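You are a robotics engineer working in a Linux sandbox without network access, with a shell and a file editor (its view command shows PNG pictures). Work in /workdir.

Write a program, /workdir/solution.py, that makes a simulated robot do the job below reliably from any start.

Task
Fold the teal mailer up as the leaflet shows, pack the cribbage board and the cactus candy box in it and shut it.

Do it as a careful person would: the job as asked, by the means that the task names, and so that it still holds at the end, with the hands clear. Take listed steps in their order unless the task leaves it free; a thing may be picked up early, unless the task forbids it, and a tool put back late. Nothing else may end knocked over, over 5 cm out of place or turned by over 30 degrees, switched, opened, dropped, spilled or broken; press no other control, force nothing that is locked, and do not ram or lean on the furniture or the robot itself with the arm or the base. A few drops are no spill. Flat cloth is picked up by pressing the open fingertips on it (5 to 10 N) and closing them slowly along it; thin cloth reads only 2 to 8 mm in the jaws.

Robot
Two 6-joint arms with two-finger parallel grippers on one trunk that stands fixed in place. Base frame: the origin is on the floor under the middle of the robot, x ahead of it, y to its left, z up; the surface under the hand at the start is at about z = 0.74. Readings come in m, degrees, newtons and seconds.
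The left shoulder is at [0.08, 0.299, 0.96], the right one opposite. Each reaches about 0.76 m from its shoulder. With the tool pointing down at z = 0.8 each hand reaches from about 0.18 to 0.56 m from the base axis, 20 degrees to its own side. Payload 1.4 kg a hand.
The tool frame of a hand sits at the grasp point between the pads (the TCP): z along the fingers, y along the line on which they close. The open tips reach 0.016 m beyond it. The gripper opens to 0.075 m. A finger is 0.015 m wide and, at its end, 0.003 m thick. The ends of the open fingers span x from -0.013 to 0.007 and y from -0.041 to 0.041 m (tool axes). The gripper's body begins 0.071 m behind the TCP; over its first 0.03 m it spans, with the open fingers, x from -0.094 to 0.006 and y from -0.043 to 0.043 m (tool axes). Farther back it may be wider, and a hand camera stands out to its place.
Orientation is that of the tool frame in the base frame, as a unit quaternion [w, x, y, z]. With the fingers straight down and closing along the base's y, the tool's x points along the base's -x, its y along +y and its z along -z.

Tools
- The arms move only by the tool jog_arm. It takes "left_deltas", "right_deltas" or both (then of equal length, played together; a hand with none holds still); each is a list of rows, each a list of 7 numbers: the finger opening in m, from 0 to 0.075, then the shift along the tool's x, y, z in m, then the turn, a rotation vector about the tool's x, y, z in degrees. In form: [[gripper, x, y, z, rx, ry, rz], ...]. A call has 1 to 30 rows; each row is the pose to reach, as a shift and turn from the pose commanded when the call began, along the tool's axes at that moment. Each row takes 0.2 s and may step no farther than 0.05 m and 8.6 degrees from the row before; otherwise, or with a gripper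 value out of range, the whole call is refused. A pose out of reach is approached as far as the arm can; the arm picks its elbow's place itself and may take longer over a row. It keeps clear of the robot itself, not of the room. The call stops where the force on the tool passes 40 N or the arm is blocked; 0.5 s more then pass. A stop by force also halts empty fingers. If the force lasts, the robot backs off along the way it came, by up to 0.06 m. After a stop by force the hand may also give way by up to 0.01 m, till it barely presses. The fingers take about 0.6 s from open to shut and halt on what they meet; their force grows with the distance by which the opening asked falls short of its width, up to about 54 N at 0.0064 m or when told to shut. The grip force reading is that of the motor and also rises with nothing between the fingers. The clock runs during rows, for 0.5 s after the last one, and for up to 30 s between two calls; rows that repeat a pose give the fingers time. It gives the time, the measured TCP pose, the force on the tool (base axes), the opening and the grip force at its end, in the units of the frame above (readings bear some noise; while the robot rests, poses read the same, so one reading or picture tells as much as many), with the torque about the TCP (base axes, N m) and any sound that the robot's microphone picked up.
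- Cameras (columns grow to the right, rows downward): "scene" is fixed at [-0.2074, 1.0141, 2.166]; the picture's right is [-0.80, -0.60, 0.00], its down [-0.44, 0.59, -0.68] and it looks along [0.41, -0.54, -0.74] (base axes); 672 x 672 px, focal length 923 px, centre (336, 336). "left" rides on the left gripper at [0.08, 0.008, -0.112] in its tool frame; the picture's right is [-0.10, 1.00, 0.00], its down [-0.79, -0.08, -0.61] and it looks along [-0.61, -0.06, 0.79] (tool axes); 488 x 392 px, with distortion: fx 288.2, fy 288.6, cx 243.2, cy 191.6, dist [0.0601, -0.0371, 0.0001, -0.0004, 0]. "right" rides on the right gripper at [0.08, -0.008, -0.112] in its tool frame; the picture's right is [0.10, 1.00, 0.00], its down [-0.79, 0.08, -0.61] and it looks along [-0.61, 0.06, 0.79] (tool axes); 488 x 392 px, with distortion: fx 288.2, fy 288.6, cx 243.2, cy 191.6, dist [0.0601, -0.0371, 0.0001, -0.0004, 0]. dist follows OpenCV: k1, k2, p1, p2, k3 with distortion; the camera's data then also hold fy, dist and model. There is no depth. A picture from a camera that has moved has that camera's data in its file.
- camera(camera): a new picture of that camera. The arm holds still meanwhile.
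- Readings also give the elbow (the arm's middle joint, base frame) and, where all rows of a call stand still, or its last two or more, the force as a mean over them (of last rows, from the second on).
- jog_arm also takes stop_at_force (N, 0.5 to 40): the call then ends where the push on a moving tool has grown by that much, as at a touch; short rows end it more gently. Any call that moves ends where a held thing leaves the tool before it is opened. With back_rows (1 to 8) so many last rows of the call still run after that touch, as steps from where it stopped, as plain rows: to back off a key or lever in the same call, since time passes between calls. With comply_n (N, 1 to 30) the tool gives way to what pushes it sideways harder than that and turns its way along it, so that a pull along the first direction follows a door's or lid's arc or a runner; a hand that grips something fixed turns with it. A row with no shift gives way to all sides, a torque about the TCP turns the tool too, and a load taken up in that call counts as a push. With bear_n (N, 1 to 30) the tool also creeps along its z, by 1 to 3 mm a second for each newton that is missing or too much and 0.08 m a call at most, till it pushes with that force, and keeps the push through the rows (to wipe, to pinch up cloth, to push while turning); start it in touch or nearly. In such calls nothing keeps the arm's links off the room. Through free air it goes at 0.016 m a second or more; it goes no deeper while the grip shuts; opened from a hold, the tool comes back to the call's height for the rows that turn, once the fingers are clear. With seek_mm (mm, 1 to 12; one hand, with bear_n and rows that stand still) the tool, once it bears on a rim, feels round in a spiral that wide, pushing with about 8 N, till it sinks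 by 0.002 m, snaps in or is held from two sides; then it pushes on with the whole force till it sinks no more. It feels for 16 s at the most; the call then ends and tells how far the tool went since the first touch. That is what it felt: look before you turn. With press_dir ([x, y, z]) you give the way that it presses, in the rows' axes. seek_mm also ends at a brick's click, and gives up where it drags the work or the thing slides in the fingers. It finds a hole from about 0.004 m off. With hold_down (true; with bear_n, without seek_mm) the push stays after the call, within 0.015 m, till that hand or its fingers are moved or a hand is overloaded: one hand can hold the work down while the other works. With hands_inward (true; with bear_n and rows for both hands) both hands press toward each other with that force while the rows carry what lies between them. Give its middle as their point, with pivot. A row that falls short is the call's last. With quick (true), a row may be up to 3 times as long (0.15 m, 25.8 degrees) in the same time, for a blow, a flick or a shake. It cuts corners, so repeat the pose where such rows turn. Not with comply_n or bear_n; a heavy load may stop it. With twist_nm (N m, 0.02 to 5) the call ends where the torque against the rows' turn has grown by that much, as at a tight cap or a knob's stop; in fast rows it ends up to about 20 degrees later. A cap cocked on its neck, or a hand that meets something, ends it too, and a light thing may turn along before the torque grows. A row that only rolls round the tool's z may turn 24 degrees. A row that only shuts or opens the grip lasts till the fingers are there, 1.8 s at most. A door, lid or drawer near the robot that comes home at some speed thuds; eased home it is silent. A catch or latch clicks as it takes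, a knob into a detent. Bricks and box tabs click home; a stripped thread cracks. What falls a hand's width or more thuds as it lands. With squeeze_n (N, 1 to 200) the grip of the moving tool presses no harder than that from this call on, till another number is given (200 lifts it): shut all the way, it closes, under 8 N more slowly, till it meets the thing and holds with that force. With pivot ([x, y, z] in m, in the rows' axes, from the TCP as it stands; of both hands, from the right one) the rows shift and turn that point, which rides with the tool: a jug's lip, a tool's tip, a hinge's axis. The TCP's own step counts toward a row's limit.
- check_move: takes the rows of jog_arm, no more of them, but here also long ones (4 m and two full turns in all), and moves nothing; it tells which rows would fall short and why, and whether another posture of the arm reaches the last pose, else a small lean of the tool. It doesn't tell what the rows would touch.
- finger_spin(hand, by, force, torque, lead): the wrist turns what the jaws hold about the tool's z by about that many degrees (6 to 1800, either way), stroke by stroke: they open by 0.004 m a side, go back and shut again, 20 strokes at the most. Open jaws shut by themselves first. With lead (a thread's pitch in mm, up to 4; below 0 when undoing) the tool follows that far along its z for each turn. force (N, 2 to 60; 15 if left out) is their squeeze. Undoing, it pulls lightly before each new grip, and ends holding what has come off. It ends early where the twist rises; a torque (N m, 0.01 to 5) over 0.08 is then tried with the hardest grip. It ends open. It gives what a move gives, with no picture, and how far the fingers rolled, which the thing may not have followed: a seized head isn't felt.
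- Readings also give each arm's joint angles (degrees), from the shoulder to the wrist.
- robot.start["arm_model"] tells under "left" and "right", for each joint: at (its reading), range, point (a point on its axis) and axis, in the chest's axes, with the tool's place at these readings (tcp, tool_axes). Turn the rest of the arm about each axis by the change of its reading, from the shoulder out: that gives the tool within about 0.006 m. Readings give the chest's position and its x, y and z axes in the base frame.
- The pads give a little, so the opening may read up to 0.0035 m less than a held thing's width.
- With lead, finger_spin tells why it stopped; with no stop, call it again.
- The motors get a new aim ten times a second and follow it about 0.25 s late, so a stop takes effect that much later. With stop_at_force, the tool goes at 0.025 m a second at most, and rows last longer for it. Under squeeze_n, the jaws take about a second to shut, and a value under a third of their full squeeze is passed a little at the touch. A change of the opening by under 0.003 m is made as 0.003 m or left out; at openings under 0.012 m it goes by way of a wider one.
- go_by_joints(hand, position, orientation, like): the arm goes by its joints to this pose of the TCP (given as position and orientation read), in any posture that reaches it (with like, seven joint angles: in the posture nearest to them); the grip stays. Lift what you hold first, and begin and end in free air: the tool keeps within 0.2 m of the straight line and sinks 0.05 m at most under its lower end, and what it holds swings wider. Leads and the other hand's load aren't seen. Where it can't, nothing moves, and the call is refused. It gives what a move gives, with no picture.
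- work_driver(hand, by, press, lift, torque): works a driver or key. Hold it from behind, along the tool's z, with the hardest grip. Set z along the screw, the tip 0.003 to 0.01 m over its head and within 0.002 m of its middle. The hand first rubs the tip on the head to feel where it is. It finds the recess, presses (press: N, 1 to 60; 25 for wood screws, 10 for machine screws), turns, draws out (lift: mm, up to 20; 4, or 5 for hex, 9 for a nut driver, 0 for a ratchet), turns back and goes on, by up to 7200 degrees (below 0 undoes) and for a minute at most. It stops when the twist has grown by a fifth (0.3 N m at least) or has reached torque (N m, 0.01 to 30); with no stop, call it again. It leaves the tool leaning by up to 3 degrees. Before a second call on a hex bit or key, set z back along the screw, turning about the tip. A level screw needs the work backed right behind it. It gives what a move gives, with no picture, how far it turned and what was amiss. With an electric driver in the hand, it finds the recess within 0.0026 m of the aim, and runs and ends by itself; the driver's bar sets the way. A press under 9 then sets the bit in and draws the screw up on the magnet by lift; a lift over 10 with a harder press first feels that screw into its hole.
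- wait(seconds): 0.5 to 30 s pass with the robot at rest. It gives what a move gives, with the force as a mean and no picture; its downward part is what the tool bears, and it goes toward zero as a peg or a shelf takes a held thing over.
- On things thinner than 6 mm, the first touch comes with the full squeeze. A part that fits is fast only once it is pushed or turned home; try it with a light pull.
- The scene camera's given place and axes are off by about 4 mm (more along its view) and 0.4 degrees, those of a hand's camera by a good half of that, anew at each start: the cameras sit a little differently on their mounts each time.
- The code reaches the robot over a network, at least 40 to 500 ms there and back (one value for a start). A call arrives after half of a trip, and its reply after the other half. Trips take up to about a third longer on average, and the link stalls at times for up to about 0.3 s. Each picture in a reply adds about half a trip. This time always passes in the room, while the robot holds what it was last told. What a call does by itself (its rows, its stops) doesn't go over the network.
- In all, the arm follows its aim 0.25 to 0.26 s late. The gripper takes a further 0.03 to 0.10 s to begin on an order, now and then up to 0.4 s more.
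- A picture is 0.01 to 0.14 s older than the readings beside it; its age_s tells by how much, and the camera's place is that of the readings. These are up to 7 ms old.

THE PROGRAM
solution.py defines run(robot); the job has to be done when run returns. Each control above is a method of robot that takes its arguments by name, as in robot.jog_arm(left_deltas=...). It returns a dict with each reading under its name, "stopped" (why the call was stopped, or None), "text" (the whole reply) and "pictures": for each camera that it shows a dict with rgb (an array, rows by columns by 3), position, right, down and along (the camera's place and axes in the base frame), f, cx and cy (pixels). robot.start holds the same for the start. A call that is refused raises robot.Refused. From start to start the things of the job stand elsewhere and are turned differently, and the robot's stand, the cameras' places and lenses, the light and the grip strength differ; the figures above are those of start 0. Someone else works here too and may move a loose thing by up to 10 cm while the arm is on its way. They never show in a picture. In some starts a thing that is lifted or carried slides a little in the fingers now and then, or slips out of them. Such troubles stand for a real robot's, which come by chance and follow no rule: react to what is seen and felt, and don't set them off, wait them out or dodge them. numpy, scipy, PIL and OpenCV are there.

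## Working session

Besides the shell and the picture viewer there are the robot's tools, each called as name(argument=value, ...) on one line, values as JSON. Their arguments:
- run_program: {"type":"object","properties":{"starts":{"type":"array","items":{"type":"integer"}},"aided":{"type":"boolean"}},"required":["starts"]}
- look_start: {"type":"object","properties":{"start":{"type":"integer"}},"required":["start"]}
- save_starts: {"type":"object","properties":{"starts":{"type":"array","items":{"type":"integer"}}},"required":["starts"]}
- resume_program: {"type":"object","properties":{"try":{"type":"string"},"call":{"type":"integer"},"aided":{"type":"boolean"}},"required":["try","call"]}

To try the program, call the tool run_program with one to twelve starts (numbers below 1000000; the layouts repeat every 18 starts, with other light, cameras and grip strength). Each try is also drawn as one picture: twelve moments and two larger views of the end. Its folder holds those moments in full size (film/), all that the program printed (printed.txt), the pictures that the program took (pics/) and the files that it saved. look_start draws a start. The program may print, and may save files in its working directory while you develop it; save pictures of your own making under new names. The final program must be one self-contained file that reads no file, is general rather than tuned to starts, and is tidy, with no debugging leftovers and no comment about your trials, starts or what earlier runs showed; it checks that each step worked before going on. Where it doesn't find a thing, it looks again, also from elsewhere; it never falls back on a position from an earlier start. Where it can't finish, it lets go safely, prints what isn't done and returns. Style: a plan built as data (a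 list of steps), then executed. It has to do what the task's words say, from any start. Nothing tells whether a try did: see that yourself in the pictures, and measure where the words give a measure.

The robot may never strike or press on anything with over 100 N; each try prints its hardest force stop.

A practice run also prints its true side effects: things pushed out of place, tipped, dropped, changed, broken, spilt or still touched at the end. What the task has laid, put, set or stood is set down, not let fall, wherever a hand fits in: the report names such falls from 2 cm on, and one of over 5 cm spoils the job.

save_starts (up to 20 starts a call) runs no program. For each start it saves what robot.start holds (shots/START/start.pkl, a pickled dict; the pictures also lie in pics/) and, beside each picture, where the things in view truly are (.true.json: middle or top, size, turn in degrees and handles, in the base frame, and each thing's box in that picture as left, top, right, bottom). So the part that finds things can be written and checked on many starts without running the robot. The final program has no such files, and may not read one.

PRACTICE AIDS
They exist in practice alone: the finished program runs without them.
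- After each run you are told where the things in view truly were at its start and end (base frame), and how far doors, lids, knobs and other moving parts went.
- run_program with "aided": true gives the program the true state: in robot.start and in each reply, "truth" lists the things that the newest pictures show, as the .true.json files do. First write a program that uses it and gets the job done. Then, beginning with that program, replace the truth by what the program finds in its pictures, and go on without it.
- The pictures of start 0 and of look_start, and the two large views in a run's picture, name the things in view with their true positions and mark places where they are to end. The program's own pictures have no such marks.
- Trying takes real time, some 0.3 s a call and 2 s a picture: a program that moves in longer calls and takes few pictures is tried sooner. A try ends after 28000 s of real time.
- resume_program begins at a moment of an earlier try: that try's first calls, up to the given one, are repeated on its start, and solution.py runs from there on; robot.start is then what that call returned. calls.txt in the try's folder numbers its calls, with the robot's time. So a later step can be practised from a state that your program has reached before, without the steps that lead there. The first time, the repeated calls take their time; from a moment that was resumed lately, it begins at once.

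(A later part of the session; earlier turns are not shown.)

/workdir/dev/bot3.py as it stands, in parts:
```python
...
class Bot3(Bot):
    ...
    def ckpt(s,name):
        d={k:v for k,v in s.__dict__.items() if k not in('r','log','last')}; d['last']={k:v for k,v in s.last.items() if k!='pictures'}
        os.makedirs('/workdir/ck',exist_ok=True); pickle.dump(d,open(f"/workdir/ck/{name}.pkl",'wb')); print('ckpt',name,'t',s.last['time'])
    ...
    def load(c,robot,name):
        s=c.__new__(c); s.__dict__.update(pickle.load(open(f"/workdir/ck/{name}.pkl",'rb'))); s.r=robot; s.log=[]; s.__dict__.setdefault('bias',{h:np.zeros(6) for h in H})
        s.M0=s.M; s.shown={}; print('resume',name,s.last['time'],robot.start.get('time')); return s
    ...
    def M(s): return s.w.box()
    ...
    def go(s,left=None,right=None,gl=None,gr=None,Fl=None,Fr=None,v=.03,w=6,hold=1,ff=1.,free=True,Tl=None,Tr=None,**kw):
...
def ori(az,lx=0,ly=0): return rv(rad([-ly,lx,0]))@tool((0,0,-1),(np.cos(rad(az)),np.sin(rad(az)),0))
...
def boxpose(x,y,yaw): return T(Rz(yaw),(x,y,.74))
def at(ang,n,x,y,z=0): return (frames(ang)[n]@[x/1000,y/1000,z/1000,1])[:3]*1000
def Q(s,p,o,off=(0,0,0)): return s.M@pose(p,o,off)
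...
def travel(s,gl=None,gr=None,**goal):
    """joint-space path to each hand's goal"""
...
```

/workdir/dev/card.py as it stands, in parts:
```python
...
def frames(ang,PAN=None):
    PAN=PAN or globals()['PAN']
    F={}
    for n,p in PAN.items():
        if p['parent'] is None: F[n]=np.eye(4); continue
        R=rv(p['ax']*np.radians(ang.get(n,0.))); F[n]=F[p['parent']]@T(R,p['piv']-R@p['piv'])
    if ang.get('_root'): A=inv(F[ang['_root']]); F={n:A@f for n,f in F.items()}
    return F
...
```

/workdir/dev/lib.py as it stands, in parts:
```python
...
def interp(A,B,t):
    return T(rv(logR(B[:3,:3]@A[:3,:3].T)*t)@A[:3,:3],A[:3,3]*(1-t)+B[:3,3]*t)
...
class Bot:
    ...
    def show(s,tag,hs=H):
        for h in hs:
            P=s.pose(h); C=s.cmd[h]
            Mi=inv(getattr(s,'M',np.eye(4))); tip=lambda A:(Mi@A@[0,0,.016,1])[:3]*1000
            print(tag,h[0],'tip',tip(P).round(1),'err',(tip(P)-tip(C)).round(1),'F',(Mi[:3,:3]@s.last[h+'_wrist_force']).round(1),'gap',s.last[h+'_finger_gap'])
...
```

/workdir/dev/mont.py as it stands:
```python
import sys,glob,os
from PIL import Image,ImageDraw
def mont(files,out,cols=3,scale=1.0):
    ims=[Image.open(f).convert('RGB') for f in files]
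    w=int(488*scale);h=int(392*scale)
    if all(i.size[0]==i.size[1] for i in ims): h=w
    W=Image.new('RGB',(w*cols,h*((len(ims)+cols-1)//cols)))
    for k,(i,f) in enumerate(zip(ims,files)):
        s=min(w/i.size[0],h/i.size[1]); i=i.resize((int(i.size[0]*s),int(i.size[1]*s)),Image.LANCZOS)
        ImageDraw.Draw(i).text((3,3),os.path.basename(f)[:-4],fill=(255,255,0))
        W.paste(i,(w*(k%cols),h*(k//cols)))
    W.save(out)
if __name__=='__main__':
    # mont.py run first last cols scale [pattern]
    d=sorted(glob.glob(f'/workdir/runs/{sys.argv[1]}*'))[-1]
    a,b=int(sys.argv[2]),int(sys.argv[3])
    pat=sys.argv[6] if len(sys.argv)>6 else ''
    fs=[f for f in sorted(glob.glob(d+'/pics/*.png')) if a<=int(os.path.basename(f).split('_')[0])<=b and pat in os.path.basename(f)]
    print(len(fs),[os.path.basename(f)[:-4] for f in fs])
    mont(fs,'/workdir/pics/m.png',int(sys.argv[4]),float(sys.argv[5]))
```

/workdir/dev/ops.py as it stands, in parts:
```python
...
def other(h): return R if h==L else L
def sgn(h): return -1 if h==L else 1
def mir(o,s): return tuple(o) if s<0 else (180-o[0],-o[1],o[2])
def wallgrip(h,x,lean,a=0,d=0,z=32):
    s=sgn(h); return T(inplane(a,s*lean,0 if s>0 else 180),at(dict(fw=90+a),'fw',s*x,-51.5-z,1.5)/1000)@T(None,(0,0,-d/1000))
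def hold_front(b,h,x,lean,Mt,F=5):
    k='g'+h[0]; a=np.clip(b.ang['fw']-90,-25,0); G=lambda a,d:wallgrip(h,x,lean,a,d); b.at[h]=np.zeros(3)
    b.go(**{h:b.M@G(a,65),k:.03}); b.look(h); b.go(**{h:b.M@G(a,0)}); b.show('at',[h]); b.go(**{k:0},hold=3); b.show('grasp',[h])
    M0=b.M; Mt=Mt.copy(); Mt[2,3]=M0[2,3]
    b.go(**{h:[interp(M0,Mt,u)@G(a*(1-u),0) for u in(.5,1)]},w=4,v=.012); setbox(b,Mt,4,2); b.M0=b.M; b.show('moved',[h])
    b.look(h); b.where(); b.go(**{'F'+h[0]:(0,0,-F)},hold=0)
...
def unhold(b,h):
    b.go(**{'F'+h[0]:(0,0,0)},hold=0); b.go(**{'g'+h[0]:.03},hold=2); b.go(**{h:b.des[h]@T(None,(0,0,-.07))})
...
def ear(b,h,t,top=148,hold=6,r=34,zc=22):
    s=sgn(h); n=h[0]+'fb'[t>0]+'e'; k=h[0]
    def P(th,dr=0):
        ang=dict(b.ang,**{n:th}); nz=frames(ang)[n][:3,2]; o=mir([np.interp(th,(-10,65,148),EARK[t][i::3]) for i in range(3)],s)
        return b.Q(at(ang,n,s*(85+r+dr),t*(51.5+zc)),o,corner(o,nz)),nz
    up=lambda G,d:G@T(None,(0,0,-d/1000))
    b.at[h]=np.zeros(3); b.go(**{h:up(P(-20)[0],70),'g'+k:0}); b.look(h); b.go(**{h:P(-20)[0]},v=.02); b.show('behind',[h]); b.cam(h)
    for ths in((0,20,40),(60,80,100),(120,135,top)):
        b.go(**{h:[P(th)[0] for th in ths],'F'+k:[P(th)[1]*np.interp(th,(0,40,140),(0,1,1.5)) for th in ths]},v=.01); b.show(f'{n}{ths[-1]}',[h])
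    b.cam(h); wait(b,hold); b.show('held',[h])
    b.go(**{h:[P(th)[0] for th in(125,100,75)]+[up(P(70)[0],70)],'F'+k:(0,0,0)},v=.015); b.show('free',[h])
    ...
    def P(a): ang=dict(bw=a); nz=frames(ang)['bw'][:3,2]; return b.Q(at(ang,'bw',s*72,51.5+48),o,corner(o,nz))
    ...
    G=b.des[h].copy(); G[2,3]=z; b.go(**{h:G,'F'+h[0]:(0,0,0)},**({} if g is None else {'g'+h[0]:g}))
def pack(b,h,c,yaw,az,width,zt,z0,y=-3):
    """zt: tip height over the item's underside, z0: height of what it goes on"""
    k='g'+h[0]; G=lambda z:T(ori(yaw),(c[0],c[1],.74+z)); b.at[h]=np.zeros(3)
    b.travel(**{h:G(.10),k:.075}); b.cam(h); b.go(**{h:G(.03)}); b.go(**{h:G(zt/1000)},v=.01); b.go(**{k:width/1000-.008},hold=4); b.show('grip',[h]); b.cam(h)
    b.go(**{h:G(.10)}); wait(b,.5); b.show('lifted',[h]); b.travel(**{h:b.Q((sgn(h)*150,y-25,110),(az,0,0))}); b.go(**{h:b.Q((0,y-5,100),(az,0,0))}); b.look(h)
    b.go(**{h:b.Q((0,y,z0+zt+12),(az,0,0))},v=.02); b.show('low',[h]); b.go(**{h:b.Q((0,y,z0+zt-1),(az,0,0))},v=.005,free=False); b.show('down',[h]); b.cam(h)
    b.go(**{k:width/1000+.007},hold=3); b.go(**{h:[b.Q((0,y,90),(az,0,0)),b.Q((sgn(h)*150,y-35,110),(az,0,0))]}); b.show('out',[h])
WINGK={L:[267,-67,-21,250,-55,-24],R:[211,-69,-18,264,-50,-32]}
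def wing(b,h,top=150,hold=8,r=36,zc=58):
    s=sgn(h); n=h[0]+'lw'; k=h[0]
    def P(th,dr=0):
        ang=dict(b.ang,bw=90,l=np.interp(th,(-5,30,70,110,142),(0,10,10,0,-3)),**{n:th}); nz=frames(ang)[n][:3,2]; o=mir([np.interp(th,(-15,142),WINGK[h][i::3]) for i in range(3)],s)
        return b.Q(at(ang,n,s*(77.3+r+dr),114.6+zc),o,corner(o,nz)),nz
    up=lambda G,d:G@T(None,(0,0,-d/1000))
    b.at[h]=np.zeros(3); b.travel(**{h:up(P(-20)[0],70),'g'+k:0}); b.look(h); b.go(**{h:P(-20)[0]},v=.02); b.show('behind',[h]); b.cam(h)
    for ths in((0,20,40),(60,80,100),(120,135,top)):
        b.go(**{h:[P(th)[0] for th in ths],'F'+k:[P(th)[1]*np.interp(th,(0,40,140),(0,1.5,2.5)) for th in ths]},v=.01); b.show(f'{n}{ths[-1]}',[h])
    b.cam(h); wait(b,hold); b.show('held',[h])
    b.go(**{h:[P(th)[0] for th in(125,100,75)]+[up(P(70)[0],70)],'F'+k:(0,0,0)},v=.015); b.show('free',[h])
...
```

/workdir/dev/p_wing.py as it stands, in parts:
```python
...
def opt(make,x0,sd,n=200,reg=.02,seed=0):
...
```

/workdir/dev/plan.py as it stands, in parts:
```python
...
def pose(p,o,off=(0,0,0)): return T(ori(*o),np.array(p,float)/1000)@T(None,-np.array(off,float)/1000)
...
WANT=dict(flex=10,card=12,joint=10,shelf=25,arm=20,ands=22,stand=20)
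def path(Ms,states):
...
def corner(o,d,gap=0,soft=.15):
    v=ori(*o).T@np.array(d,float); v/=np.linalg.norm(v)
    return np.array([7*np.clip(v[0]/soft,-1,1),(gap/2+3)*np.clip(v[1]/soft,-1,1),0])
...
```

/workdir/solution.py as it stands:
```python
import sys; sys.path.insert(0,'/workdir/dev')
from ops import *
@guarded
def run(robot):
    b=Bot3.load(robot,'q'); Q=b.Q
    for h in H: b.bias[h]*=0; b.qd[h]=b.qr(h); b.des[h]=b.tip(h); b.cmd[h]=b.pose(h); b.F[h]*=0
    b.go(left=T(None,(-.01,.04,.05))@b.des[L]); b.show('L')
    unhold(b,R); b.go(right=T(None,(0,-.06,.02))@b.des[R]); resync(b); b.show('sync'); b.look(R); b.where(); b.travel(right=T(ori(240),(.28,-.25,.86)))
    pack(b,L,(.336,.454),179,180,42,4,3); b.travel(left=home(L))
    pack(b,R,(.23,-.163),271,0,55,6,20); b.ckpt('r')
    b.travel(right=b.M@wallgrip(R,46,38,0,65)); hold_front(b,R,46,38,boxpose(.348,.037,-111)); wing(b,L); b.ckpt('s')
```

resume_program(try="072_start11", call=275, aided=true)

```text
start 11: the program ran to its end; ended at 531 s after 29 calls; force stops 0; side effects: none; picture: runs/077_start11/film.png
truly, at the start (base frame, m): teal mailer middle [0.408, 0.015, 0.741], turned -99.0 degrees; cribbage board middle [0.529, 0.264, 0.748], turned 51.0 degrees; teal mailer inside top [0.412, 0.014, 0.743], turned -99.0 degrees; cactus candy box middle [0.23, -0.163, 0.749], turned 91.0 degrees; teal mailer right front ear middle [0.31, -0.079, 0.741], turned to -0.0 degrees (shut 90.0, open 0.0); teal mailer right outer wall middle [0.389, -0.104, 0.741], turned to -0.0 degrees (shut 90.0, open 0.0); teal mailer right wall top middle [0.383, -0.138, 0.741], turned to -0.0 degrees (shut 90.0, open 0.0); teal mailer right inner wall middle [0.378, -0.172, 0.741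], turned to -0.0 degrees (shut 90.0, open 0.0); teal mailer front wall middle [0.326, 0.028, 0.741], turned to 0.0 degrees (shut 90.0, open 0.0); teal mailer right back ear middle [0.471, -0.104, 0.741], turned to 0.0 degrees (shut 90.0, open 0.0); teal mailer back wall middle [0.49, 0.001, 0.741], turned to -0.0 degrees (shut 90.0, open 0.0); teal mailer left front ear middle [0.344, 0.134, 0.741], turned to -0.0 degrees (shut 90.0, open 0.0); teal mailer right lid wing middle [0.554, -0.11, 0.741], turned to 0.0 degrees (shut 90.0, open 0.0); teal mailer left outer wall middle [0.427, 0.133, 0.741], turned to -0.0 degrees (shut 90.0, open 0.0); teal mailer lid middle [0.57, -0.011, 0.741], turned to -0.0 degrees (shut 90.0, open 0.0); teal mailer left back ear middle [0.505, 0.108, 0.741], turned to 0.0 degrees (shut 90.0, open 0.0)
truly, at the end (base frame, m): teal mailer middle [0.377, 0.035, 0.741], turned -88.0 degrees; cribbage board middle [0.373, 0.024, 0.751], turned -91.0 degrees; teal mailer inside top [0.381, 0.035, 0.743], turned -88.0 degrees; cactus candy box middle [0.23, -0.163, 0.749], turned 91.0 degrees; teal mailer right wall top middle [0.379, -0.05, 0.805], turned to 86.6 degrees (shut 90.0, open 0.0); teal mailer right outer wall middle [0.379, -0.053, 0.773], turned to 89.6 degrees (shut 90.0, open 0.0); teal mailer right inner wall middle [0.379, -0.046, 0.774], turned to 92.7 degrees (shut 90.0, open 0.0); teal mailer front wall middle [0.325, 0.034, 0.773], turned to 89.8 degrees (shut 90.0, open 0.0); teal mailer left lid wing middle [0.427, 0.137, 0.854], turned to 0.6 degrees (shut 90.0, open 0.0); teal mailer left wall top middle [0.374, 0.12, 0.805], turned to 86.2 degrees (shut 90.0, open 0.0); teal mailer right lid wing middle [0.434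, -0.063, 0.854], turned to -1.2 degrees (shut 90.0, open 0.0); teal mailer left inner wall middle [0.374, 0.117, 0.774], turned to 93.1 degrees (shut 90.0, open 0.0); teal mailer left back ear middle [0.403, 0.121, 0.772], turned to 89.4 degrees (shut 90.0, open 0.0); teal mailer back wall middle [0.428, 0.037, 0.773], turned to 89.4 degrees (shut 90.0, open 0.0); teal mailer lid middle [0.431, 0.037, 0.854], turned to -1.5 degrees (shut 90.0, open 0.0); teal mailer tuck flap middle [0.433, 0.037, 0.932], turned to 0.1 degrees (shut 90.0, open 0.0)
truly, parts that move: teal mailer right front ear turns from 90 (shut) to 0 (open) degrees: -0 at the start, -0 to -0 on the way, -0 at the end; teal mailer right outer wall turns from 90 (shut) to 0 (open) degrees: -0 at the start, -0 to 89.6 on the way, 89.6 at the end; teal mailer right wall top turns from 90 (shut) to 0 (open) degrees: -0 at the start, -0 to 86.7 on the way, 86.6 at the end; teal mailer right inner wall turns from 90 (shut) to 0 (open) degrees: -0 at the start, -0 to 92.7 on the way, 92.7 at the end; teal mailer front wall turns from 90 (shut) to 0 (open) degrees: 0 at the start, 0 to 90.7 on the way, 89.8 at the end; teal mailer right back ear turns from 90 (shut) to 0 (open) degrees: 0 at the start, 0 to 0 on the way, 0 at the end; teal mailer back wall turns from 90 (shut) to 0 (open) degrees: -0 at the start, -0 to 89.6 on the way, 89.4 at the end; teal mailer left front ear turns from 90 (shut) to 0 (open) degrees: -0 at the start, -0 to 89.5 on the way, 89.4 at the end
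resume q 488.7 488.8
L |l[-135.5 -36.0 118.9] e[-1.2 2.5 3.6] F[0 1 -0] g25.5/0 |r[48.4 -52.2 34.1] e[1.5 0.8 -0.8] F[0 -0 -1] g2.5/53 bw=90 fw=91 lbe=89 lfe=90 liw=93 low=90 lwt=86 riw=93 row=90 rwt=87
sync |l[-135.6 -36.2 118.8] e[0.0 0.0 0.0] F[0 1 0] g25.5/0 |r[148.8 -49.9 111.4] e[0.0 0.0 0.0] F[1 0 0] g30.2/0 
  look32 r 117/248 chi13 [-2.4 2.4 1.6] 
  box est [376.1 31.1 740.0] -93.1 true [0.378, 0.03, 0.741] -93.0
grip |l[-417.8 -63.8 3.7] e[2.3 -0.9 -0.4] F[0 1 2] g40.9/52 
lifted |l[-418.1 -62.9 98.7] e[2.0 0.0 -1.4] F[-0 0 -1] g40.9/52 
  look33 l 23/143 chi5 [0.0 0.0 0.0] BAD
   warn larm=-22(tf)
low |l[2.3 0.3 15.0] e[2.3 3.3 -4.0] F[0 -0 -1] g40.9/52 |M[-0 6 1] 4 t0 
down |l[0.6 -3.0 9.5] e[0.6 0.0 3.5] F[-1 -1 -0] g40.9/52 |M[-3 2 1] 4 t0 l=-2
out |l[-149.2 -38.2 109.7] e[0.8 -0.2 -0.3] F[1 1 -1] g49.0/0 |M[-3 -1 1] 5 t0 
   ! {'right hand out of reach, approached as far as the arm can': "row 3 (row 3: the arm would meet the robot's body; short by 0.019 m and 0.0 degrees)"}
STOP |l[-296.9 -68.1 122.7] e[-1.0 -5.9 2.6] F[0 1 0] g49.0/0 |r[200.7 -136.9 49.2] e[-1.0 -1.4 19.4] F[-1 -0 1] g74.5/0 |M[-3 -1 1] 5 t0 
ABORT
```

```bash
cd /workdir; python3 - <<'E'
s=open('dev/ops.py').read()
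a=s.index('def pack('); e=s.index('WINGK=')
s=s[:a]+'''def pack(b,h,c,yaw,az,width,zt,z0,y=3,ly=-9,lx=0):
    """zt: tip height over the item's underside, z0: height of what it goes on"""
    k='g'+h[0]; G=lambda z:T(ori(yaw,lx),(c[0]+z*np.tan(rad(lx)),c[1],.74+z)); b.at[h]=np.zeros(3); o=(az,0,ly); z=z0+zt+width/2*np.sin(rad(-ly))
    b.travel(**{h:G(.10),k:.075}); b.go(**{h:G(.03)}); b.go(**{h:G(zt/1000)},v=.01); b.go(**{k:width/1000-.008},hold=4); b.show('grip',[h])
    b.go(**{h:G(.10)}); b.travel(**{h:b.Q((sgn(h)*150,y-35,110),o)}); b.go(**{h:b.Q((0,y-10,100),o)})
    b.go(**{h:b.Q((0,y,z+12),o)},v=.02); b.show('low',[h]); b.go(**{h:b.Q((0,y,z-2),o)},v=.005,free=False); b.show('down',[h])
    b.go(**{k:width/1000+.007},hold=3); b.go(**{h:[b.Q((0,y-10,90),o),b.Q((sgn(h)*150,y-45,110),o)]}); b.show('out',[h])
'''+s[e:]
open('dev/ops.py','w').write(s)
E
sed -i 's/pack(b,R,(.23,-.163),271,0,55,6,20)/pack(b,R,(.23,-.163),271,0,55,8,20,lx=7)/' solution.py
```

```text
(no output)
```

resume_program(try="072_start11", call=275, aided=true)

```text
start 11: the program ran to its end; ended at 578 s after 50 calls; force stops 0; side effects: prize box front is still touched; prize box right roll is still touched; prize candy does not stay where it was left; prize box does not stay where it was left; prize cribbage does not stay where it was left; picture: runs/078_start11/film.png
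truly, at the start (base frame, m): teal mailer middle [0.408, 0.015, 0.741], turned -99.0 degrees; cribbage board middle [0.529, 0.264, 0.748], turned 51.0 degrees; teal mailer inside top [0.412, 0.014, 0.743], turned -99.0 degrees; cactus candy box middle [0.23, -0.163, 0.749], turned 91.0 degrees; teal mailer right front ear middle [0.31, -0.079, 0.741], turned to -0.0 degrees (shut 90.0, open 0.0); teal mailer right outer wall middle [0.389, -0.104, 0.741], turned to -0.0 degrees (shut 90.0, open 0.0); teal mailer right wall top middle [0.383, -0.138, 0.741], turned to -0.0 degrees (shut 90.0, open 0.0); teal mailer right inner wall middle [0.378, -0.172, 0.741], turned to -0.0 degrees (shut 90.0, open 0.0); teal mailer front wall middle [0.326, 0.028, 0.741], turned to 0.0 degrees (shut 90.0, open 0.0); teal mailer right back ear middle [0.471, -0.104, 0.741], turned to 0.0 degrees (shut 90.0, open 0.0); teal mailer back wall middle [0.49, 0.001, 0.741], turned to -0.0 degrees (shut 90.0, open 0.0); teal mailer left front ear middle [0.344, 0.134, 0.741], turned to -0.0 degrees (shut 90.0, open 0.0); teal mailer right lid wing middle [0.554, -0.11, 0.741], turned to 0.0 degrees (shut 90.0, open 0.0); teal mailer left outer wall middle [0.427, 0.133, 0.741], turned to -0.0 degrees (shut 90.0, open 0.0); teal mailer lid middle [0.57, -0.011, 0.741], turned to -0.0 degrees (shut 90.0, open 0.0); teal mailer left back ear middle [0.505, 0.108, 0.741], turned to 0.0 degrees (shut 90.0, open 0.0)
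truly, at the end (base frame, m): teal mailer middle [0.405, 0.062, 0.752], turned -116.0 degrees; cribbage board middle [0.401, 0.062, 0.761], turned -113.0 degrees; cactus candy box middle [0.4, 0.067, 0.779], turned 68.0 degrees; teal mailer right wall top middle [0.358, -0.01, 0.813], turned to 95.2 degrees (shut 90.0, open 0.0); teal mailer right inner wall middle [0.365, -0.009, 0.782], turned to 84.1 degrees (shut 90.0, open 0.0); teal mailer right outer wall middle [0.362, -0.015, 0.782], turned to 89.4 degrees (shut 90.0, open 0.0); teal mailer front wall middle [0.354, 0.087, 0.773], turned to 89.7 degrees (shut 90.0, open 0.0); teal mailer left lid wing middle [0.477, 0.138, 0.874], turned to -1.4 degrees (shut 90.0, open 0.0); teal mailer left wall top middle [0.431, 0.144, 0.815], turned to 86.4 degrees (shut 90.0, open 0.0); teal mailer right lid wing middle [0.391, -0.043, 0.872], turned to -1.2 degrees (shut 90.0, open 0.0); teal mailer left front ear middle [0.411, 0.154, 0.777], turned to 89.4 degrees (shut 90.0, open 0.0); teal mailer left outer wall middle [0.438, 0.145, 0.784], turned to 89.6 degrees (shut 90.0, open 0.0); teal mailer left inner wall middle [0.435, 0.138, 0.785], turned to 92.9 degrees (shut 90.0, open 0.0); teal mailer back wall middle [0.446, 0.043, 0.793], turned to 89.4 degrees (shut 90.0, open 0.0); teal mailer lid middle [0.434, 0.048, 0.873], turned to -1.4 degrees (shut 90.0, open 0.0); teal mailer left back ear middle [0.463, 0.129, 0.788], turned to 89.4 degrees (shut 90.0, open 0.0)
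truly, parts that move: teal mailer right front ear turns from 90 (shut) to 0 (open) degrees: -0 at the start, -0 to -0 on the way, -0 at the end; teal mailer right outer wall turns from 90 (shut) to 0 (open) degrees: -0 at the start, -0 to 89.6 on the way, 89.4 at the end; teal mailer right wall top turns from 90 (shut) to 0 (open) degrees: -0 at the start, -0 to 95.5 on the way, 95.2 at the end; teal mailer right inner wall turns from 90 (shut) to 0 (open) degrees: -0 at the start, -0 to 92.7 on the way, 84.1 at the end; teal mailer front wall turns from 90 (shut) to 0 (open) degrees: 0 at the start, 0 to 90.7 on the way, 89.7 at the end; teal mailer right back ear turns from 90 (shut) to 0 (open) degrees: 0 at the start, 0 to 89.4 on the way, 89.4 at the end; teal mailer back wall turns from 90 (shut) to 0 (open) degrees: -0 at the start, -0 to 89.8 on the way, 89.4 at the end; teal mailer left front ear turns from 90 (shut) to 0 (open) degrees: -0 at the start, -0 to 89.5 on the way, 89.4 at the end
resume q 488.7 488.8
L |l[-135.7 -36.7 118.6] e[-1.4 1.7 3.4] F[0 1 -0] g25.5/0 |r[48.4 -52.2 34.1] e[1.5 0.8 -0.8] F[0 -0 -1] g2.5/53 bw=90 fw=91 lbe=89 lfe=90 liw=93 low=90 lwt=86 riw=93 row=90 rwt=87
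sync |l[-135.8 -37.2 118.5] e[0.0 -0.0 0.0] F[0 -0 0] g25.5/0 |r[148.4 -49.3 112.1] e[0.0 0.0 0.0] F[-0 -0 -0] g30.2/0 
  look32 r 120/249 chi14 [-2.3 1.5 1.5] 
  box est [376.5 31.2 740.0] -93.1 true [0.378, 0.03, 0.741] -93.0
grip |l[-418.3 -62.5 4.2] e[1.8 0.6 0.0] F[-1 -1 1] g40.9/52 
   warn larm=-4(tf)
low |l[-0.4 6.8 22.1] e[-0.4 3.8 -0.2] F[0 1 -0] g40.9/52 
   warn larm=-6(tf)
down |l[0.1 3.9 10.4] e[0.1 0.9 2.1] F[-0 -0 3] g40.9/52 
out |l[-146.0 -40.9 108.0] e[4.0 1.1 -2.0] F[1 1 -0] g49.0/0 
grip |r[202.6 -136.3 6.4] e[1.0 -1.3 -1.5] F[1 -0 3] g55.4/46 
low |r[1.3 5.2 43.1] e[1.3 2.2 -1.2] F[-2 -0 -0] g55.4/46 
   warn rarm=11(tf)
down |r[-0.4 3.9 33.0] e[-0.4 0.9 2.7] F[-0 0 2] g55.4/47 
out |r[149.0 -42.5 112.3] e[-1.0 -0.5 2.3] F[0 0 0] g62.4/0 
ckpt r t 544.6
  look33 r 76/183 chi17 [-1.8 1.9 -0.7] 
at |r[21.2 -24.0 60.7] e[-24.8 27.5 27.2] F[-0 0 5] g30.5/0 |M[-50 24 1] 1 t0 riw=85 rwt=94
grasp |r[21.9 -26.4 59.1] e[-24.1 25.1 25.6] F[2 -2 7] g2.0/53 |M[-45 27 4] -1 t2 
moved |r[24.8 -18.3 57.3] e[-21.2 33.3 23.8] F[-0 3 12] g2.0/53 |M[-44 50 12] -3 t11 
  look34 r 17/129 chi4 [0.0 0.0 0.0] BAD
  box est [348.0 37.0 740.0] -111.0 true [0.41, 0.06, 0.752] -114.0
   warn ljoint=4(J4)
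  look35 l 0/0 chi0 [0.0 0.0 0.0] BAD
behind |l[-116.1 72.7 118.5] e[-3.6 0.6 -5.0] F[-2 1 -1] |M[-41 52 13] -6 t12 l=-4 llw=-8 rbe=89
llw40 |l[-100.4 22.4 118.7] e[7.7 -4.6 0.1] F[-1 1 0] |M[-42 49 12] -5 t12 l=-1 llw=-1
llw100 |l[-64.9 9.1 121.2] e[9.1 -1.0 5.1] F[-1 1 0] |M[-43 48 12] -5 t12 
llw150 |l[-50.1 36.9 121.1] e[-4.8 8.7 -0.1] F[-3 -1 -2] |M[-40 51 13] -7 t11 l=-6
held |l[-48.9 37.4 122.0] e[-3.7 9.2 0.8] F[-3 0 -2] |M[-41 49 13] -7 t11 
free |l[-147.7 -4.6 152.1] e[4.7 1.7 5.0] F[2 -1 -0] |M[-44 45 12] -5 t11 l=-1
ckpt s t 578.2
```

```bash
cd /workdir; python3 - <<'E'
s=open('dev/ops.py').read()
s=s.replace("def hold_front(b,h,x,lean,Mt,F=5):","def hold_front(b,h,x,lean,Mt,F=5,z=32):").replace("G=lambda a,d:wallgrip(h,x,lean,a,d);","G=lambda a,d:wallgrip(h,x,lean,a,d,z);")
open('dev/ops.py','w').write(s)
E
grep -n "544.6" runs/078*/calls.txt
cat > solution.py <<'E'
import sys; sys.path.insert(0,'/workdir/dev')
from ops import *
@guarded
def run(robot):
    b=Bot3.load(robot,'r'); Q=b.Q
    b.travel(right=b.M@wallgrip(R,40,35,0,65,40)); hold_front(b,R,40,35,boxpose(.348,.037,-111),z=40); wing(b,L); b.ckpt('s')
    b.travel(left=b.M@wallgrip(L,40,35,0,100,40)); unhold(b,R)
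E
```

```text
307:307 544.6 s jog_arm
```

resume_program(try="078_start11", call=307, aided=true)

```text
start 11: the program ran to its end; ended at 586 s after 22 calls; force stops 0; side effects: none; picture: runs/079_start11/film.png
truly, at the start (base frame, m): teal mailer middle [0.408, 0.015, 0.741], turned -99.0 degrees; cribbage board middle [0.529, 0.264, 0.748], turned 51.0 degrees; teal mailer inside top [0.412, 0.014, 0.743], turned -99.0 degrees; cactus candy box middle [0.23, -0.163, 0.749], turned 91.0 degrees; teal mailer right front ear middle [0.31, -0.079, 0.741], turned to -0.0 degrees (shut 90.0, open 0.0); teal mailer right outer wall middle [0.389, -0.104, 0.741], turned to -0.0 degrees (shut 90.0, open 0.0); teal mailer right wall top middle [0.383, -0.138, 0.741], turned to -0.0 degrees (shut 90.0, open 0.0); teal mailer right inner wall middle [0.378, -0.172, 0.741], turned to -0.0 degrees (shut 90.0, open 0.0); teal mailer front wall middle [0.326, 0.028, 0.741], turned to 0.0 degrees (shut 90.0, open 0.0); teal mailer right back ear middle [0.471, -0.104, 0.741], turned to 0.0 degrees (shut 90.0, open 0.0); teal mailer back wall middle [0.49, 0.001, 0.741], turned to -0.0 degrees (shut 90.0, open 0.0); teal mailer left front ear middle [0.344, 0.134, 0.741], turned to -0.0 degrees (shut 90.0, open 0.0); teal mailer right lid wing middle [0.554, -0.11, 0.741], turned to 0.0 degrees (shut 90.0, open 0.0); teal mailer left outer wall middle [0.427, 0.133, 0.741], turned to -0.0 degrees (shut 90.0, open 0.0); teal mailer lid middle [0.57, -0.011, 0.741], turned to -0.0 degrees (shut 90.0, open 0.0); teal mailer left back ear middle [0.505, 0.108, 0.741], turned to 0.0 degrees (shut 90.0, open 0.0)
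truly, at the end (base frame, m): teal mailer middle [0.346, 0.036, 0.741], turned -111.0 degrees; cactus candy box middle [0.352, 0.038, 0.769], turned 71.0 degrees; teal mailer right wall top middle [0.316, -0.044, 0.805], turned to 86.4 degrees (shut 90.0, open 0.0); teal mailer left wall top middle [0.376, 0.116, 0.805], turned to 86.4 degrees (shut 90.0, open 0.0); teal mailer left lid wing middle [0.422, 0.115, 0.854], turned to 6.4 degrees (shut 90.0, open 0.0); teal mailer right inner wall middle [0.318, -0.04, 0.774], turned to 92.9 degrees (shut 90.0, open 0.0); teal mailer right outer wall middle [0.315, -0.047, 0.773], turned to 89.6 degrees (shut 90.0, open 0.0); teal mailer left front ear middle [0.349, 0.126, 0.772], turned to 89.4 degrees (shut 90.0, open 0.0); teal mailer right lid wing middle [0.354, -0.074, 0.854], turned to -1.2 degrees (shut 90.0, open 0.0); teal mailer left outer wall middle [0.377, 0.119, 0.773], turned to 89.6 degrees (shut 90.0, open 0.0); teal mailer left inner wall middle [0.375, 0.112, 0.774], turned to 93.0 degrees (shut 90.0, open 0.0); teal mailer front wall middle [0.298, 0.054, 0.773], turned to 89.3 degrees (shut 90.0, open 0.0); teal mailer left back ear middle [0.403, 0.106, 0.771], turned to 89.5 degrees (shut 90.0, open 0.0); teal mailer lid middle [0.389, 0.02, 0.854], turned to 4.8 degrees (shut 90.0, open 0.0); teal mailer tuck flap middle [0.382, 0.023, 0.931], turned to 0.2 degrees (shut 90.0, open 0.0); teal mailer back wall middle [0.394, 0.018, 0.773], turned to 90.8 degrees (shut 90.0, open 0.0)
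truly, parts that move: teal mailer right front ear turns from 90 (shut) to 0 (open) degrees: -0 at the start, -0 to -0 on the way, -0 at the end; teal mailer right outer wall turns from 90 (shut) to 0 (open) degrees: -0 at the start, -0 to 89.6 on the way, 89.6 at the end; teal mailer right wall top turns from 90 (shut) to 0 (open) degrees: -0 at the start, -0 to 86.7 on the way, 86.4 at the end; teal mailer right inner wall turns from 90 (shut) to 0 (open) degrees: -0 at the start, -0 to 92.9 on the way, 92.9 at the end; teal mailer front wall turns from 90 (shut) to 0 (open) degrees: 0 at the start, 0 to 91.2 on the way, 89.3 at the end; teal mailer right back ear turns from 90 (shut) to 0 (open) degrees: 0 at the start, 0 to 0 on the way, 0 at the end; teal mailer back wall turns from 90 (shut) to 0 (open) degrees: -0 at the start, -0 to 91.2 on the way, 90.8 at the end; teal mailer left front ear turns from 90 (shut) to 0 (open) degrees: -0 at the start, -0 to 89.5 on the way, 89.4 at the end
resume r 544.6 544.6
  look33 r 80/182 chi18 [-1.8 1.8 -0.7] 
at |r[38.9 -47.1 43.8] e[-1.1 4.4 2.3] F[1 0 -0] g30.5/0 bw=90 fw=90 lbe=89 lfe=89 liw=93 low=90 lwt=86 riw=93 row=90 rwt=87
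grasp |r[37.2 -46.2 44.6] e[-2.8 5.3 3.1] F[1 0 2] g2.5/53 |M[2 6 1] -1 t0 
moved |r[36.9 -40.8 45.9] e[-3.1 10.7 4.5] F[-1 2 4] g2.5/54 |M[-0 15 5] -1 t2 
  look34 r 24/102 chi10 [0.0 0.0 0.0] BAD
  box est [348.0 37.0 740.0] -111.0 true [0.362, 0.032, 0.745] -112.0
   warn ljoint=4(J4)
  look35 l 122/147 chi33 [-5.2 -14.8 -4.9] 
behind |l[-110.6 71.7 115.7] e[1.9 -0.4 -7.7] F[-0 1 -0] |M[1 10 3] -1 t1 
llw40 |l[-112.0 30.9 120.2] e[-3.9 3.9 1.7] F[-1 3 -1] |M[2 8 4] -0 t3 bw=91 l=6 llw=19
llw100 |l[-82.7 26.8 124.9] e[-8.6 16.7 8.9] F[-4 3 1] |M[3 6 5] -0 t4 l=14
llw150 |l[-51.8 48.3 133.7] e[-6.6 20.1 12.5] F[-1 1 0] |M[3 6 4] -0 t3 l=10 llw=8
held |l[-51.2 48.8 133.8] e[-5.9 20.6 12.6] F[-1 1 -1] |M[2 5 4] -1 t3 
free |l[-152.0 -5.0 153.6] e[0.4 1.3 6.5] F[1 -1 -1] l=5 llw=6
ckpt s t 578.3
```

```bash
cd /workdir; python3 dev/mont.py 079 310 999 3 .9 left
```

```text
3 ['371_left', '373_left', '377_left']
```

View /workdir/pics/m.png

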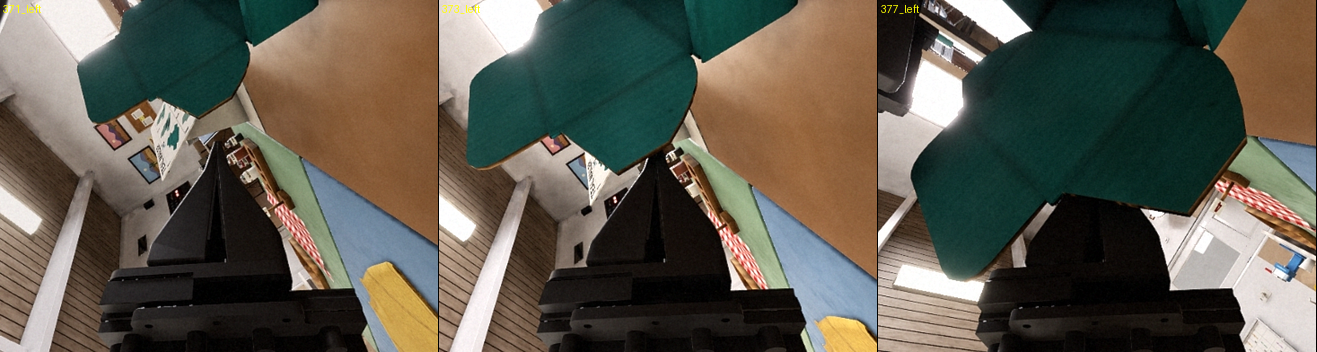

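View /workdir/runs/079_start11/film.png

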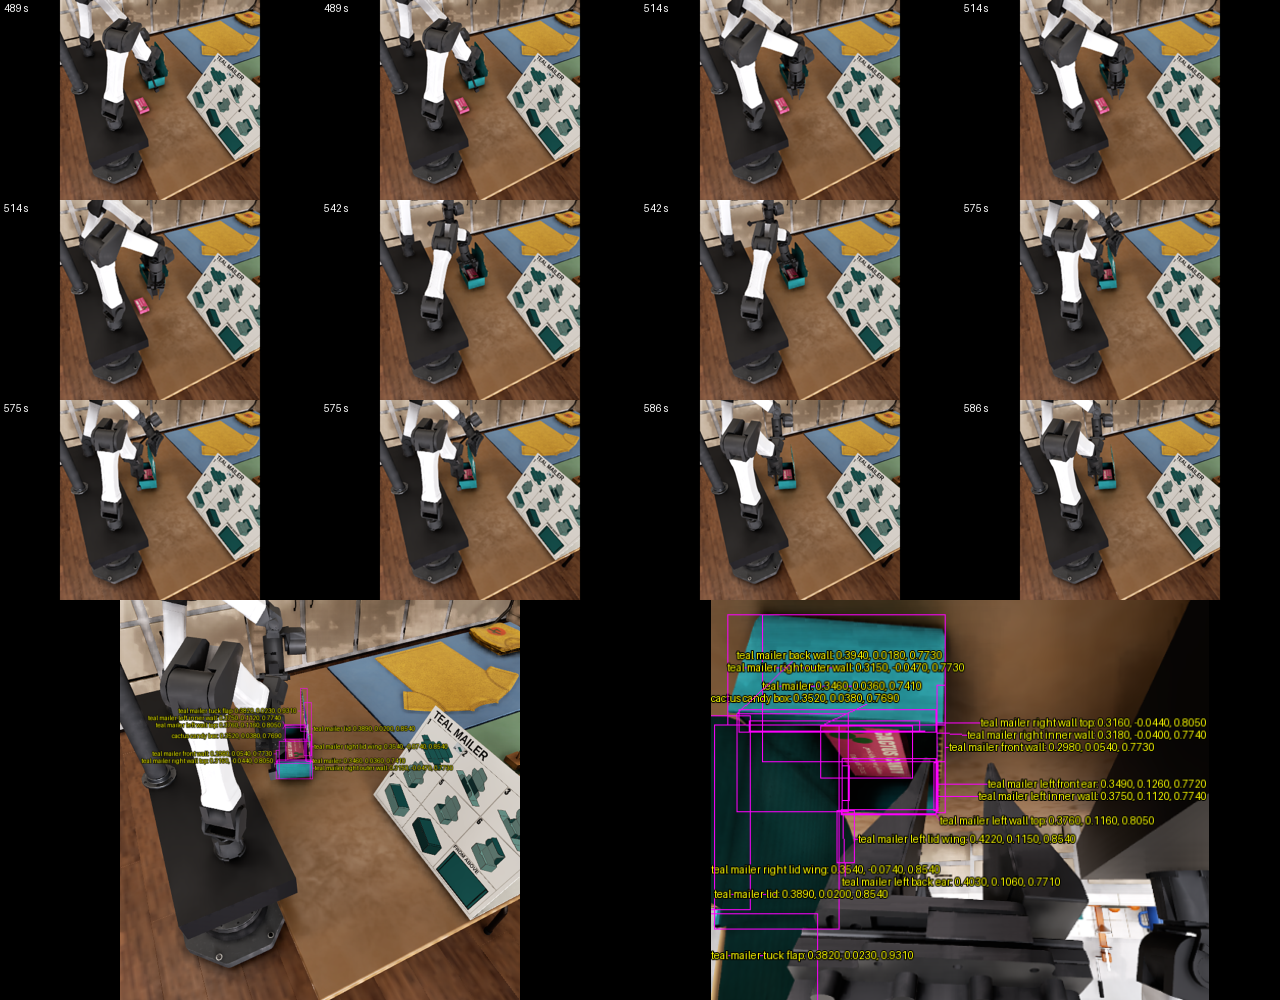

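```bash
cd /workdir; python3 - <<'E'
s=open('dev/ops.py').read()
s=s.replace("def wing(b,h,top=150,hold=8,r=36,zc=58):","def wing(b,h,top=150,hold=8,r=42,zc=54):")
s=s.replace("l=np.interp(th,(-5,30,70,110,142),(0,10,10,0,-3))","l=np.interp(th,(-5,20,45,75,110,142),(0,13,21,19,6,-2))")
s=s.replace("""    for ths in((0,20,40),(60,80,100),(120,135,top)):
        b.go(**{h:[P(th)[0] for th in ths],'F'+k:[P(th)[1]*np.interp(th,(0,40,140),(0,1.5,2.5))""","""    for ths in((0,20),(35,50),(65,80),(95,110),(125,140),(top,)):
        b.go(**{h:[P(th)[0] for th in ths],'F'+k:[P(th)[1]*np.interp(th,(0,40,140),(0,2.5,3))""")
open('dev/ops.py','w').write(s)
E
```

```text
(no output)
```

resume_program(try="078_start11", call=307, aided=true)

```text
start 11: the program ran to its end; ended at 555 s after 8 calls; force stops 0; side effects: prize box front is still touched; prize cribbage does not stay where it was left; picture: runs/080_start11/film.png
truly, at the start (base frame, m): teal mailer middle [0.408, 0.015, 0.741], turned -99.0 degrees; cribbage board middle [0.529, 0.264, 0.748], turned 51.0 degrees; teal mailer inside top [0.412, 0.014, 0.743], turned -99.0 degrees; cactus candy box middle [0.23, -0.163, 0.749], turned 91.0 degrees; teal mailer right front ear middle [0.31, -0.079, 0.741], turned to -0.0 degrees (shut 90.0, open 0.0); teal mailer right outer wall middle [0.389, -0.104, 0.741], turned to -0.0 degrees (shut 90.0, open 0.0); teal mailer right wall top middle [0.383, -0.138, 0.741], turned to -0.0 degrees (shut 90.0, open 0.0); teal mailer right inner wall middle [0.378, -0.172, 0.741], turned to -0.0 degrees (shut 90.0, open 0.0); teal mailer front wall middle [0.326, 0.028, 0.741], turned to 0.0 degrees (shut 90.0, open 0.0); teal mailer right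 back ear middle [0.471, -0.104, 0.741], turned to 0.0 degrees (shut 90.0, open 0.0); teal mailer back wall middle [0.49, 0.001, 0.741], turned to -0.0 degrees (shut 90.0, open 0.0); teal mailer left front ear middle [0.344, 0.134, 0.741], turned to -0.0 degrees (shut 90.0, open 0.0); teal mailer right lid wing middle [0.554, -0.11, 0.741], turned to 0.0 degrees (shut 90.0, open 0.0); teal mailer left outer wall middle [0.427, 0.133, 0.741], turned to -0.0 degrees (shut 90.0, open 0.0); teal mailer lid middle [0.57, -0.011, 0.741], turned to -0.0 degrees (shut 90.0, open 0.0); teal mailer left back ear middle [0.505, 0.108, 0.741], turned to 0.0 degrees (shut 90.0, open 0.0)
truly, at the end (base frame, m): teal mailer middle [0.358, 0.031, 0.744], turned -112.0 degrees; cactus candy box middle [0.363, 0.033, 0.772], turned 70.0 degrees; teal mailer front wall middle [0.309, 0.051, 0.774], turned to 89.2 degrees (shut 90.0, open 0.0); teal mailer right wall top middle [0.324, -0.048, 0.806], turned to 86.6 degrees (shut 90.0, open 0.0); teal mailer right outer wall middle [0.324, -0.051, 0.774], turned to 89.6 degrees (shut 90.0, open 0.0); teal mailer back wall middle [0.405, 0.012, 0.777], turned to 89.7 degrees (shut 90.0, open 0.0); teal mailer lid middle [0.404, 0.012, 0.858], turned to -0.7 degrees (shut 90.0, open 0.0); teal mailer right lid wing middle [0.367, -0.082, 0.857], turned to -1.3 degrees (shut 90.0, open 0.0); teal mailer left inner wall middle [0.387, 0.107, 0.777], turned to 93.1 degrees (shut 90.0, open 0.0); teal mailer left wall top middle [0.388, 0.11, 0.808], turned to 86.3 degrees (shut 90.0, open 0.0); teal mailer left outer wall middle [0.39, 0.113, 0.776], turned to 89.6 degrees (shut 90.0, open 0.0); teal mailer left back ear middle [0.416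, 0.099, 0.776], turned to 89.4 degrees (shut 90.0, open 0.0); teal mailer tuck flap middle [0.403, 0.011, 0.936], turned to 0.2 degrees (shut 90.0, open 0.0); teal mailer left lid wing middle [0.441, 0.104, 0.859], turned to 0.6 degrees (shut 90.0, open 0.0)
truly, parts that move: teal mailer right front ear turns from 90 (shut) to 0 (open) degrees: -0 at the start, -0 to -0 on the way, -0 at the end; teal mailer right outer wall turns from 90 (shut) to 0 (open) degrees: -0 at the start, -0 to 89.6 on the way, 89.6 at the end; teal mailer right wall top turns from 90 (shut) to 0 (open) degrees: -0 at the start, -0 to 86.7 on the way, 86.6 at the end; teal mailer right inner wall turns from 90 (shut) to 0 (open) degrees: -0 at the start, -0 to 92.7 on the way, 92.7 at the end; teal mailer front wall turns from 90 (shut) to 0 (open) degrees: 0 at the start, 0 to 90.3 on the way, 89.2 at the end; teal mailer right back ear turns from 90 (shut) to 0 (open) degrees: 0 at the start, 0 to 0 on the way, 0 at the end; teal mailer back wall turns from 90 (shut) to 0 (open) degrees: -0 at the start, -0 to 89.7 on the way, 89.7 at the end; teal mailer left front ear turns from 90 (shut) to 0 (open) degrees: -0 at the start, -0 to 89.5 on the way, 89.4 at the end
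resume r 544.6 544.6
  look33 r 80/184 chi17 [-1.8 1.7 -0.3] 
at |r[38.2 -46.6 43.4] e[-1.8 4.9 1.9] F[1 0 -0] g30.5/0 bw=90 fw=90 lbe=89 lfe=89 liw=93 low=90 lwt=86 riw=93 row=90 rwt=87
grasp |r[37.2 -46.4 44.2] e[-2.8 5.1 2.7] F[1 -0 1] g2.5/53 |M[2 6 1] -1 t0 
moved |r[37.4 -43.0 44.8] e[-2.6 8.6 3.3] F[-1 2 4] g2.5/53 |M[2 12 4] -1 t2 
  look34 r 28/102 chi6 [-0.0 -8.6 -0.6] 
  box est [355.9 32.8 740.0] -112.2 true [0.359, 0.031, 0.744] -112.0
   no IK left 0.03 [ -5.  67.  47.  88.  22. -47.]
ABORT
```

```bash
cd /workdir/dev; cat > p_wing2.py <<'E'
from p_wing import *
import plan
plan.WANT['joint']=16; plan.WANT['card']=10
def holder(g,kind):
    s=ops.sgn(g)
    return ops.wallgrip(g,40,35,z=40) if kind=='f' else pose((s*84.5,-15,40),(270,0,-32))
def wing(h,kind):
    s=ops.sgn(h); g=ops.other(h); n=h[0]+'lw'
    def make(x):
        st=[]
        for th,l in((-20,0),(20,13),(50,21),(80,18),(115,5),(150,-2)):
            ang=dict(base,l=l,**{n:max(th,0)})
            o=ops.mir([np.interp(th,(-20,60,150),x[i::3]) for i in range(3)],s); a2=dict(ang,**{n:th}); nz=frames(a2)[n][:3,2]
            st.append((ang,{h:(pose(at(a2,n,s*(77.3+42),114.6+58),o,corner(o,nz)),0,2.5*nz),g:(holder(g,kind),3,(0,0,-5))}))
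        return st
    return make
if __name__=='__main__':
    for kind in sys.argv[2]:
      for x0 in([290,-25,-5,330,-25,-25,340,-20,-30],[200,-35,0,215,-35,-25,230,-30,-30],[250,-45,0,270,-45,-20,280,-40,-30]):
        h=sys.argv[1]; print(h,kind,end=' '); opt(wing(h,kind),[365,50 if h=='left' else -50,-100 if h=='left' else -80]+x0,[15,40,12]+[25,10,10]*3,170)
E
export OMP_NUM_THREADS=1; time (python3 p_wing2.py left f > /tmp/a & python3 p_wing2.py left s > /tmp/b; wait); cat /tmp/a /tmp/b
```

```text
left f [346, 44, -124, 276, -22, -9, 347, -27, -27, 321, -23, -38] 26.38 lcard=11(f+0/llw@1) ljoint=13(J4@0) rcard=-0(f+1/fw@0) rshelf=32(@0) rarm=19(tf@2)
left f [341, 89, -115, 197, -19, -2, 235, -33, -33, 190, -39, -29] 26.43 lcard=9(f-0/llw@3) ljoint=18(J4@0) rcard=-0(f+1/fw@0) rarm=15(tf@2) hands=27(hL-aR@5)
left f [325, 79, -114, 226, -35, -7, 264, -39, -15, 268, -42, -36] 26.4 lcard=11(f-2/tf@5) ljoint=21(J4@0) rcard=-0(f+1/fw@0) rarm=15(tf@2)
left s [361, 66, -95, 310, -22, 3, 339, -26, -22, 320, -31, -27] 75.1 lcard=13(f+0/llw@1) ljoint=20(J4@0) rcard=-4(f+0/rwt@0) rshelf=25(@0) rarm=3(tf@2) hands=26(hL-aR@5)
left s [367, 117, -99, 172, -33, 4, 236, -45, -19, 233, -39, -35] 74.66 lcard=9(f+2/tf@5) ljoint=12(J6@0) rcard=-4(f+0/rwt@0) rshelf=26(@0) rarm=7(tf@2) hands=27(hL-aR@5)
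left s [380, 69, -114, 253, -40, -12, 272, -43, -23, 301, -33, -29] 74.02 lcard=10(f-1/l@5) ljoint=13(J4@0) rcard=-4(f+0/rwt@0) rshelf=26(@0) rarm=17(tf@2)
real	1m4.379s
user	2m0.662s
sys	0m4.610s
```

```bash
cd /workdir; python3 - <<'E'
s=open('dev/ops.py').read()
s=s.replace("WINGK={L:[267,-67,-21,250,-55,-24],R:[211,-69,-18,264,-50,-32]}","WINGK={h:[226,-35,-7,264,-39,-15,268,-42,-36] for h in H}").replace("np.interp(th,(-15,142),WINGK[h][i::3])","np.interp(th,(-20,60,150),WINGK[h][i::3])").replace("r=42,zc=54","r=42,zc=58")
open('dev/ops.py','w').write(s)
E
cat > solution.py <<'E'
import sys; sys.path.insert(0,'/workdir/dev')
from ops import *
@guarded
def run(robot):
    b=Bot3.load(robot,'r'); Q=b.Q
    b.travel(right=b.M@wallgrip(R,40,35,0,65,40)); hold_front(b,R,40,35,boxpose(.325,.079,-114),z=40); wing(b,L); b.ckpt('s')
E
cd dev; export OMP_NUM_THREADS=1; (python3 p_wing2.py right f > /tmp/a 2>&1 &)
```

```text
(no output)
```

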